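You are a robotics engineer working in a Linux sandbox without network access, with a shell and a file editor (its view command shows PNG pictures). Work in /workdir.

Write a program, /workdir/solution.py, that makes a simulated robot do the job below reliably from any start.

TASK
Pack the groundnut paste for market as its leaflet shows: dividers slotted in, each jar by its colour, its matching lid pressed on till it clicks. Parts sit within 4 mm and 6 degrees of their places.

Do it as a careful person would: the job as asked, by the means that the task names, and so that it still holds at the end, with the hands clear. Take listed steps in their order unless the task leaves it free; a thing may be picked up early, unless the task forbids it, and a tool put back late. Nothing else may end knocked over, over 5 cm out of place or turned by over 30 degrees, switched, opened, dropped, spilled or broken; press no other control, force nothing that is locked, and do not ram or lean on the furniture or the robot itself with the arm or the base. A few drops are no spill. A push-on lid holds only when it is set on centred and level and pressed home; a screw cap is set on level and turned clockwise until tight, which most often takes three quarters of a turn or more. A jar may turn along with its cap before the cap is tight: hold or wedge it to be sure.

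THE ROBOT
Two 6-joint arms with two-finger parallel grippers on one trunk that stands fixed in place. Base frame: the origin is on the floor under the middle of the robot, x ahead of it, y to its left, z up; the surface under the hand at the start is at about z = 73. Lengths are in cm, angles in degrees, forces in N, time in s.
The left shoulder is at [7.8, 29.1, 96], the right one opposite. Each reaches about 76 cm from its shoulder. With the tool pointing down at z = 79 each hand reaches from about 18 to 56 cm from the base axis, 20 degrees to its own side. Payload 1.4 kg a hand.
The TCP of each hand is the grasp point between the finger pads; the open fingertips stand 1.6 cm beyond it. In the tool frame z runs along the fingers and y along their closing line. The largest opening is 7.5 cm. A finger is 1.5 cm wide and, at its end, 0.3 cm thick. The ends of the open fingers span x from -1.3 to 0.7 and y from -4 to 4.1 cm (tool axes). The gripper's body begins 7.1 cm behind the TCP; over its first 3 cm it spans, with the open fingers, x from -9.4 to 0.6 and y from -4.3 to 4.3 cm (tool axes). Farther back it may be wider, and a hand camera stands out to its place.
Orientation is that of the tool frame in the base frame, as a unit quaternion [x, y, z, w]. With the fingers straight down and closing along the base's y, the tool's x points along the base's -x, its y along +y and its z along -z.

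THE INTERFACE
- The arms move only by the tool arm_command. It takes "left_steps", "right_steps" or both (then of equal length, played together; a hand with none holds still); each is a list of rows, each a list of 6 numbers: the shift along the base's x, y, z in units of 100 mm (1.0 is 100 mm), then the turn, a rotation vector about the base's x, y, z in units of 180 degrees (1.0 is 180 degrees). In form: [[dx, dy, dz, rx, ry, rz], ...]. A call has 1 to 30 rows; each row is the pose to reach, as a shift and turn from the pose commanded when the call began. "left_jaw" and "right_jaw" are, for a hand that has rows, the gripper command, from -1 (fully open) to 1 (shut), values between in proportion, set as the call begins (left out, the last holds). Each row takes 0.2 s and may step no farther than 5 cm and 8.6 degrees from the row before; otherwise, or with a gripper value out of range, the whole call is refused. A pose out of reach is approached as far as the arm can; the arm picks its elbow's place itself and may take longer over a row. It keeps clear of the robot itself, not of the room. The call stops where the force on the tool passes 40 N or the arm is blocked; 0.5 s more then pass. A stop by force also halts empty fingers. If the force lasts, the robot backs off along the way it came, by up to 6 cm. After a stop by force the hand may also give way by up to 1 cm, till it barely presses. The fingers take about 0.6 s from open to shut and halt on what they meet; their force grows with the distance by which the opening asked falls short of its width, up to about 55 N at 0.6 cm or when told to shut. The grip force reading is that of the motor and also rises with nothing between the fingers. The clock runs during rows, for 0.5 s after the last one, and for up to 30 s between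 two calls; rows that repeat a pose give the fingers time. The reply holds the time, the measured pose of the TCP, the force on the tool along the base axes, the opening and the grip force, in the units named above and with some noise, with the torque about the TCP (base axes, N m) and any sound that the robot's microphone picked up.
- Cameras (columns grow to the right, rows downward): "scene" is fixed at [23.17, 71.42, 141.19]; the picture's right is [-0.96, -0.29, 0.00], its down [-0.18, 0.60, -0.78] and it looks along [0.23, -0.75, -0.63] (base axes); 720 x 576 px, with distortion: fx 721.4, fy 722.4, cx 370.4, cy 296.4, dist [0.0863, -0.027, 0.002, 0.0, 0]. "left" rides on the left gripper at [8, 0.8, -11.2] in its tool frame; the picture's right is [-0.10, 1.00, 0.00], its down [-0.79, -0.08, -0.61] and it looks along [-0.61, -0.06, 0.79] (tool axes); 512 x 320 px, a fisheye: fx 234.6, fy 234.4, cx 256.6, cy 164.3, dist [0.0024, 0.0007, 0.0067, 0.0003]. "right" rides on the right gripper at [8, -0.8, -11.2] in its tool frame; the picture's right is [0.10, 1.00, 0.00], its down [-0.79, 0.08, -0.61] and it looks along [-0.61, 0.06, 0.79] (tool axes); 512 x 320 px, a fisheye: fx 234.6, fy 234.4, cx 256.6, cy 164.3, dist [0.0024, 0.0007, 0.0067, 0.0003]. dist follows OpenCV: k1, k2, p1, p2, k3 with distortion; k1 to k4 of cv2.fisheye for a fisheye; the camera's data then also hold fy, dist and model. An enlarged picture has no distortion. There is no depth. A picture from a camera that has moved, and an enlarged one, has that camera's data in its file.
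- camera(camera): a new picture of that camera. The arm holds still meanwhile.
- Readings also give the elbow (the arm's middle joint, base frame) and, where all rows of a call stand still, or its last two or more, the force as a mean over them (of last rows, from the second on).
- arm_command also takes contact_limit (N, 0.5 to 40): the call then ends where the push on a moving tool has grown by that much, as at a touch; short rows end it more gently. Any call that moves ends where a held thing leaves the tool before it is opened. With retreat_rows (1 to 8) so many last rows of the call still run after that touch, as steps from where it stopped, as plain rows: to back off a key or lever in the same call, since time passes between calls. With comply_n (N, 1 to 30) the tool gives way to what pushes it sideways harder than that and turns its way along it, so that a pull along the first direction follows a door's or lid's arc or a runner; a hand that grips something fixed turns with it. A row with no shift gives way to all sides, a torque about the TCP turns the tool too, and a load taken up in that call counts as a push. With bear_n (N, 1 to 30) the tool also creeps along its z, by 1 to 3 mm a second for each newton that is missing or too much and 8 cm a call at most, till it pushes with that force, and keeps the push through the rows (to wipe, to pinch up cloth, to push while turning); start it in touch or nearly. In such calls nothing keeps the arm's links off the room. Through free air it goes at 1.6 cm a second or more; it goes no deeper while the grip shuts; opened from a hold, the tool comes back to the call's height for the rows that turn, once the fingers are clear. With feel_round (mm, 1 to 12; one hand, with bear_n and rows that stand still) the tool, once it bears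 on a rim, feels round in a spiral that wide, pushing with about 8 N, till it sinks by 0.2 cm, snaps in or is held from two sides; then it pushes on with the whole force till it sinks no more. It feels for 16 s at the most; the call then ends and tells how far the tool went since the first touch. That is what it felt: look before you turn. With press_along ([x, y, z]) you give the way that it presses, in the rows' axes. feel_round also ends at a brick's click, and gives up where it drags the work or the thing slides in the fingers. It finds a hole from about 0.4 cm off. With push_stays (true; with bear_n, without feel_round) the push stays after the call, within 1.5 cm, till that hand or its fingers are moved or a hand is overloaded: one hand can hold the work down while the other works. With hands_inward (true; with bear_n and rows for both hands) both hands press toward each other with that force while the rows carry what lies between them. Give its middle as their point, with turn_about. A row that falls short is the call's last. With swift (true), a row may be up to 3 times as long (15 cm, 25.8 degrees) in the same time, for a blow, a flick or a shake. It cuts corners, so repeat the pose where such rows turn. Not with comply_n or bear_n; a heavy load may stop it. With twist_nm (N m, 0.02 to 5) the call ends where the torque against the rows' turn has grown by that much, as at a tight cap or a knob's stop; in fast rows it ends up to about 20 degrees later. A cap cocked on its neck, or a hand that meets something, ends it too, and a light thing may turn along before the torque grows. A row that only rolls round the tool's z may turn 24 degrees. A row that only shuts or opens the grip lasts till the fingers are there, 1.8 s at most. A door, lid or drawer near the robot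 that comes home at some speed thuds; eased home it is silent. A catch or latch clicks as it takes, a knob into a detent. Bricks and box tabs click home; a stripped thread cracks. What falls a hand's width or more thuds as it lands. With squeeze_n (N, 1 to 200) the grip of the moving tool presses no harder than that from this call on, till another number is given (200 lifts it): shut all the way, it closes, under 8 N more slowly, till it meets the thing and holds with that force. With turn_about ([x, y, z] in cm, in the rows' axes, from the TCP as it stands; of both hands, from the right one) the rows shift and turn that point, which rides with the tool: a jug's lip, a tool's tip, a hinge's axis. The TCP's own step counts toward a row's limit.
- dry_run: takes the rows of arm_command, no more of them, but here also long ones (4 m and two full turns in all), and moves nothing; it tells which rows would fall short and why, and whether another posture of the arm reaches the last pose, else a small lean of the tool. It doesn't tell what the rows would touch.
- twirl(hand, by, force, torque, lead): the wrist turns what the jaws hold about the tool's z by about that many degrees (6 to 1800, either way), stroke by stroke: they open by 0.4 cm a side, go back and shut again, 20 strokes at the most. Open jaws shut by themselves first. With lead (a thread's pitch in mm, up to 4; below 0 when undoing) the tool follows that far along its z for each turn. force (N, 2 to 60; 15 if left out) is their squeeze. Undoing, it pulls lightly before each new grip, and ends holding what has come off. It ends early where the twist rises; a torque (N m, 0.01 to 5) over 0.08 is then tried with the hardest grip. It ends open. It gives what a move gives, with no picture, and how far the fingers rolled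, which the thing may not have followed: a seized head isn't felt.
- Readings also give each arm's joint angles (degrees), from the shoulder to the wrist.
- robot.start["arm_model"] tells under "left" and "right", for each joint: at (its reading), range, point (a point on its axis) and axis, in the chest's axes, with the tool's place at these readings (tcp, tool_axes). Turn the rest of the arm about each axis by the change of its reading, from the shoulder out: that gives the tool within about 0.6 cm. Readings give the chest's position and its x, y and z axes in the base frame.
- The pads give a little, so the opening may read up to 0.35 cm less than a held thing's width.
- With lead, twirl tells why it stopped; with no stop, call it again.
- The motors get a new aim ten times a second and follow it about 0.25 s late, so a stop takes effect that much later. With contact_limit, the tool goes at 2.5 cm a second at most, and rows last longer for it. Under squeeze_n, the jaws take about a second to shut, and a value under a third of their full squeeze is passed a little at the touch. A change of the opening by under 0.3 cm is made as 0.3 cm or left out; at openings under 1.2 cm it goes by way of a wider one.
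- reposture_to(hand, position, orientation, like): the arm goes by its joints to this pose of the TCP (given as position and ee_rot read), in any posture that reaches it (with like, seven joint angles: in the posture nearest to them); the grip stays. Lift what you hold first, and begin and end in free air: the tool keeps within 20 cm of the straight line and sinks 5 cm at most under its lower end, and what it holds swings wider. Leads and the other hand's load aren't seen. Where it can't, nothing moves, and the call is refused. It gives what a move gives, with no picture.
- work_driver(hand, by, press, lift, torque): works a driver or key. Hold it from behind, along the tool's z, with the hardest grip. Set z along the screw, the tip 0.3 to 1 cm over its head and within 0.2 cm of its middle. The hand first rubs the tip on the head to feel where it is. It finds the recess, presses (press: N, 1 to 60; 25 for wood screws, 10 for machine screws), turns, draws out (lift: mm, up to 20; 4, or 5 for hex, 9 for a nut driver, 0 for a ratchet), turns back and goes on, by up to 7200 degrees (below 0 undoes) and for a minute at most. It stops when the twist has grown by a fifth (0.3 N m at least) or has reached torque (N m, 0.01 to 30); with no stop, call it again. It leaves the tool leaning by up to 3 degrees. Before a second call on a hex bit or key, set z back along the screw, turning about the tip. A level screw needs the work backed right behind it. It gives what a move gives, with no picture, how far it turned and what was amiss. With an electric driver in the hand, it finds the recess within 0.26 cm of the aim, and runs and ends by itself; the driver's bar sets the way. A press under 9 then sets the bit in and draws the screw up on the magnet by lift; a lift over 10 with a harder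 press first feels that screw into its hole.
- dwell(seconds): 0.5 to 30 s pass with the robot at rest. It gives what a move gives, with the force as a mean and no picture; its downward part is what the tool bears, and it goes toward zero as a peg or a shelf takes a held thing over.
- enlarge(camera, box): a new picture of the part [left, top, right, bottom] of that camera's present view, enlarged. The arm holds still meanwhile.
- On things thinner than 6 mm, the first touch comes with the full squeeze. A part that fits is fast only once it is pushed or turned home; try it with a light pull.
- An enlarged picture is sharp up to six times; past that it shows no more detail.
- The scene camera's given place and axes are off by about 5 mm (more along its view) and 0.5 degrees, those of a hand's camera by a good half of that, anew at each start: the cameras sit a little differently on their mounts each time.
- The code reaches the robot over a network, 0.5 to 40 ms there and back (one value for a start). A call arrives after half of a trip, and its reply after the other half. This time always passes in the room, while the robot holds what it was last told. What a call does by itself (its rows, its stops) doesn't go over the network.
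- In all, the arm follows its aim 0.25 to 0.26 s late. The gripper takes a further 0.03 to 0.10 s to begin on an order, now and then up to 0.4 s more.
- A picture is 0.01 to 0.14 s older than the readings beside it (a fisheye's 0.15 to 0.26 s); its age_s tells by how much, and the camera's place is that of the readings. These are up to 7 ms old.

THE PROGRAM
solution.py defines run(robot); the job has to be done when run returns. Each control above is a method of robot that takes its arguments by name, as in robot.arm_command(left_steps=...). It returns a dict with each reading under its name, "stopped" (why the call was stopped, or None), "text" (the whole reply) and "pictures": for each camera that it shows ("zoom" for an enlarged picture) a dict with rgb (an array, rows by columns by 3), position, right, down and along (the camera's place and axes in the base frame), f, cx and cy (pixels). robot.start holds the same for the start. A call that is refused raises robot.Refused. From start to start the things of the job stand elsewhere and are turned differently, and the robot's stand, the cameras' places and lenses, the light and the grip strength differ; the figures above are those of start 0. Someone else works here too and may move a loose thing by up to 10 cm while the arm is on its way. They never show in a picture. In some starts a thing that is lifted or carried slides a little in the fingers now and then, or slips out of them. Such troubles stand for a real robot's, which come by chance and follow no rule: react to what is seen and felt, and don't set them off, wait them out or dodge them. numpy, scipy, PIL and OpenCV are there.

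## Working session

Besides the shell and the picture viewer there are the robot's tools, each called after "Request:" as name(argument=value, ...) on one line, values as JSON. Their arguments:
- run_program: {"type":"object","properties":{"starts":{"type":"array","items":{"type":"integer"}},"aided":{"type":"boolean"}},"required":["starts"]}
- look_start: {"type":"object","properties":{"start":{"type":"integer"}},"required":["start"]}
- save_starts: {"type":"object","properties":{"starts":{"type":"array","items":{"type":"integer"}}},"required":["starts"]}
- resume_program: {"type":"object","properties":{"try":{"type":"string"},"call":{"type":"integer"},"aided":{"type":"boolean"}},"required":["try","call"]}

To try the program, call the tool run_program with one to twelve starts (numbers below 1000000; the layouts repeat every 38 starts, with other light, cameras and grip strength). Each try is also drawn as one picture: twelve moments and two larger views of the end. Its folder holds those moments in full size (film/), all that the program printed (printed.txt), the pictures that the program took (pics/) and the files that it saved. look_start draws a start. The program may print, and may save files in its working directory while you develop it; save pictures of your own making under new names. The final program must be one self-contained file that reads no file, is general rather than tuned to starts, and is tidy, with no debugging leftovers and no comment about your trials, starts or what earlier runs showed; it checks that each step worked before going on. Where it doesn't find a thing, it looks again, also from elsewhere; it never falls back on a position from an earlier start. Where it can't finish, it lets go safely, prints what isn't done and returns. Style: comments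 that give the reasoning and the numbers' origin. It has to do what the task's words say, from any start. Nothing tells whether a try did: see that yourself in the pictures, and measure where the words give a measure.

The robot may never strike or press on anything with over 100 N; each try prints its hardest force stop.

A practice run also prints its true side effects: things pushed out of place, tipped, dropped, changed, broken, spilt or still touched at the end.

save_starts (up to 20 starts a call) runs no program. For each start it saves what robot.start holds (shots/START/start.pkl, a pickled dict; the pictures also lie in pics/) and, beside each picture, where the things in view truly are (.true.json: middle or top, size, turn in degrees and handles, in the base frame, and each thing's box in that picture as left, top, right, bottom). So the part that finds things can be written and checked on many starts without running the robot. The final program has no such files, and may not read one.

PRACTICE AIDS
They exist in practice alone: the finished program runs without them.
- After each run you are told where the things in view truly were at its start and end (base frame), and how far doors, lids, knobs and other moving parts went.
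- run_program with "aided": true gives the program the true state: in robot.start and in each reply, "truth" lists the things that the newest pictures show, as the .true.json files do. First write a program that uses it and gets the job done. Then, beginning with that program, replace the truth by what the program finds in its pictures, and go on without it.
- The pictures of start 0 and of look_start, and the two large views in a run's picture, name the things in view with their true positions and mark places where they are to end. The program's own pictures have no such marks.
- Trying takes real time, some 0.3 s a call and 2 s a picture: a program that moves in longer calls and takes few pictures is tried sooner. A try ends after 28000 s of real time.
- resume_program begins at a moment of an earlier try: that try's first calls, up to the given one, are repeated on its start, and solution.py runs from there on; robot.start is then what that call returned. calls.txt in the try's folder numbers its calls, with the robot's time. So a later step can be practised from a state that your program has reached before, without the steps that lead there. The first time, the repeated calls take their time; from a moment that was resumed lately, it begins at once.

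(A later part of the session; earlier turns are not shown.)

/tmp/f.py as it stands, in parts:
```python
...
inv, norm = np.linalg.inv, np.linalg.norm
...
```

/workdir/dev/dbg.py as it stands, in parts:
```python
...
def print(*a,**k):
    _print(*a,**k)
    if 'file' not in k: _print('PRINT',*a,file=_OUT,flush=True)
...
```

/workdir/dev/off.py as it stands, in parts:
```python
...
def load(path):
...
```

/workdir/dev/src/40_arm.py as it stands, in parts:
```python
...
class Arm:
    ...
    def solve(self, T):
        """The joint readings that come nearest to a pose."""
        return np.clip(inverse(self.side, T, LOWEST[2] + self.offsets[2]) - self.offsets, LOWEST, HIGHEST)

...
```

View /workdir/dev/v.png

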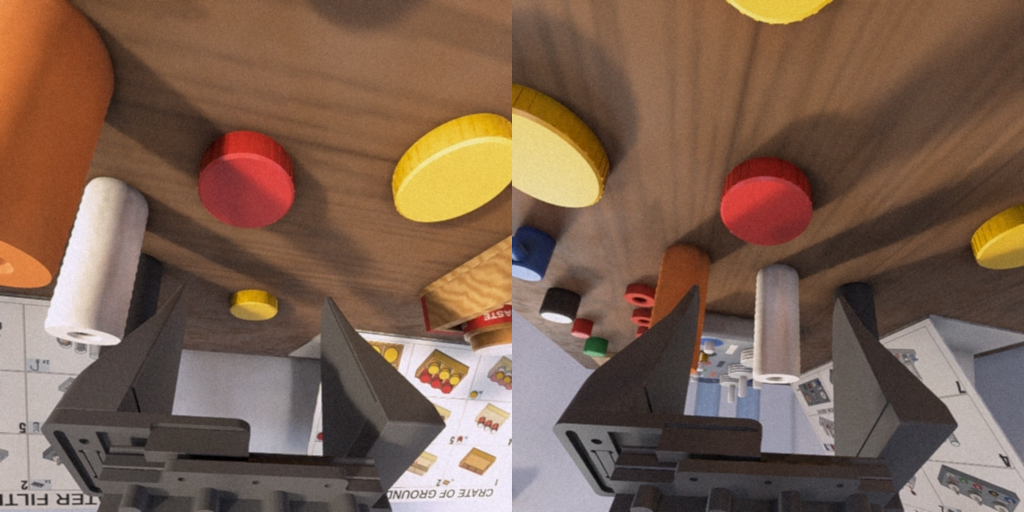

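```bash
cd /workdir/dev; python3 - <<'E'
import json,numpy as np
d='/workdir/runs/074_start392/pics/'
def ray(n,u,v):
    j=json.load(open(d+f'{n}_zoom.json'));r=np.array(j['right'])*(u-j['cx'])/j['f']+np.array(j['down'])*(v-j['cy'])/j['f']+np.array(j['along'])
    return np.array(j['position']),r/np.linalg.norm(r)
def tri(*R):
    A=sum(np.eye(3)-np.outer(r,r) for p,r in R);b=sum((np.eye(3)-np.outer(r,r))@p for p,r in R);return np.linalg.solve(A,b).round(1)
def ground(p,r,z=73): return (p+r*(z-p[2])/r[2]).round(1)
print('white top',tri(ray(518,85,335),ray(528,776-512,378)),'white foot',ground(*ray(518,112,200)),ground(*ray(528,777-512,272)))
print('orange foot',ground(*ray(528,686-512,255)),ground(*ray(518,60,70)),'lid',tri(ray(518,247,188),ray(528,766-512,208)))
j=json.load(open(d+'518_zoom.json'));print(j['position'],j['right'],j['along'])
E
```

```text
white top [ 50.8 -27.   82.2] white foot [ 50.6 -27.9  73. ] [ 49.9 -26.8  73. ]
orange foot [ 42.1 -28.4  73. ] [ 43.7 -28.3  73. ] lid [ 46.2 -19.7  73.8]
[35.07, -20.85, 86.53] [-0.2256, 0.9716, -0.0717] [0.9099, 0.1838, -0.3721]
```

```bash
cd /workdir && md5sum solution.py && wc -l solution.py && python3 -m py_compile solution.py && echo compiled; grep -nE "open\(|truth|pickle|imwrite|\.save\(|np\.load|imread" solution.py | head; grep -niE "start [0-9]+|earlier run|trial|debug" solution.py | head; ls -d */ | head -50
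```

```text
4cf0f1c700e892977d17563cf55fc954  solution.py
2841 solution.py
compiled
__pycache__/
dev/
pics/
runs/
shots/
start0/
```

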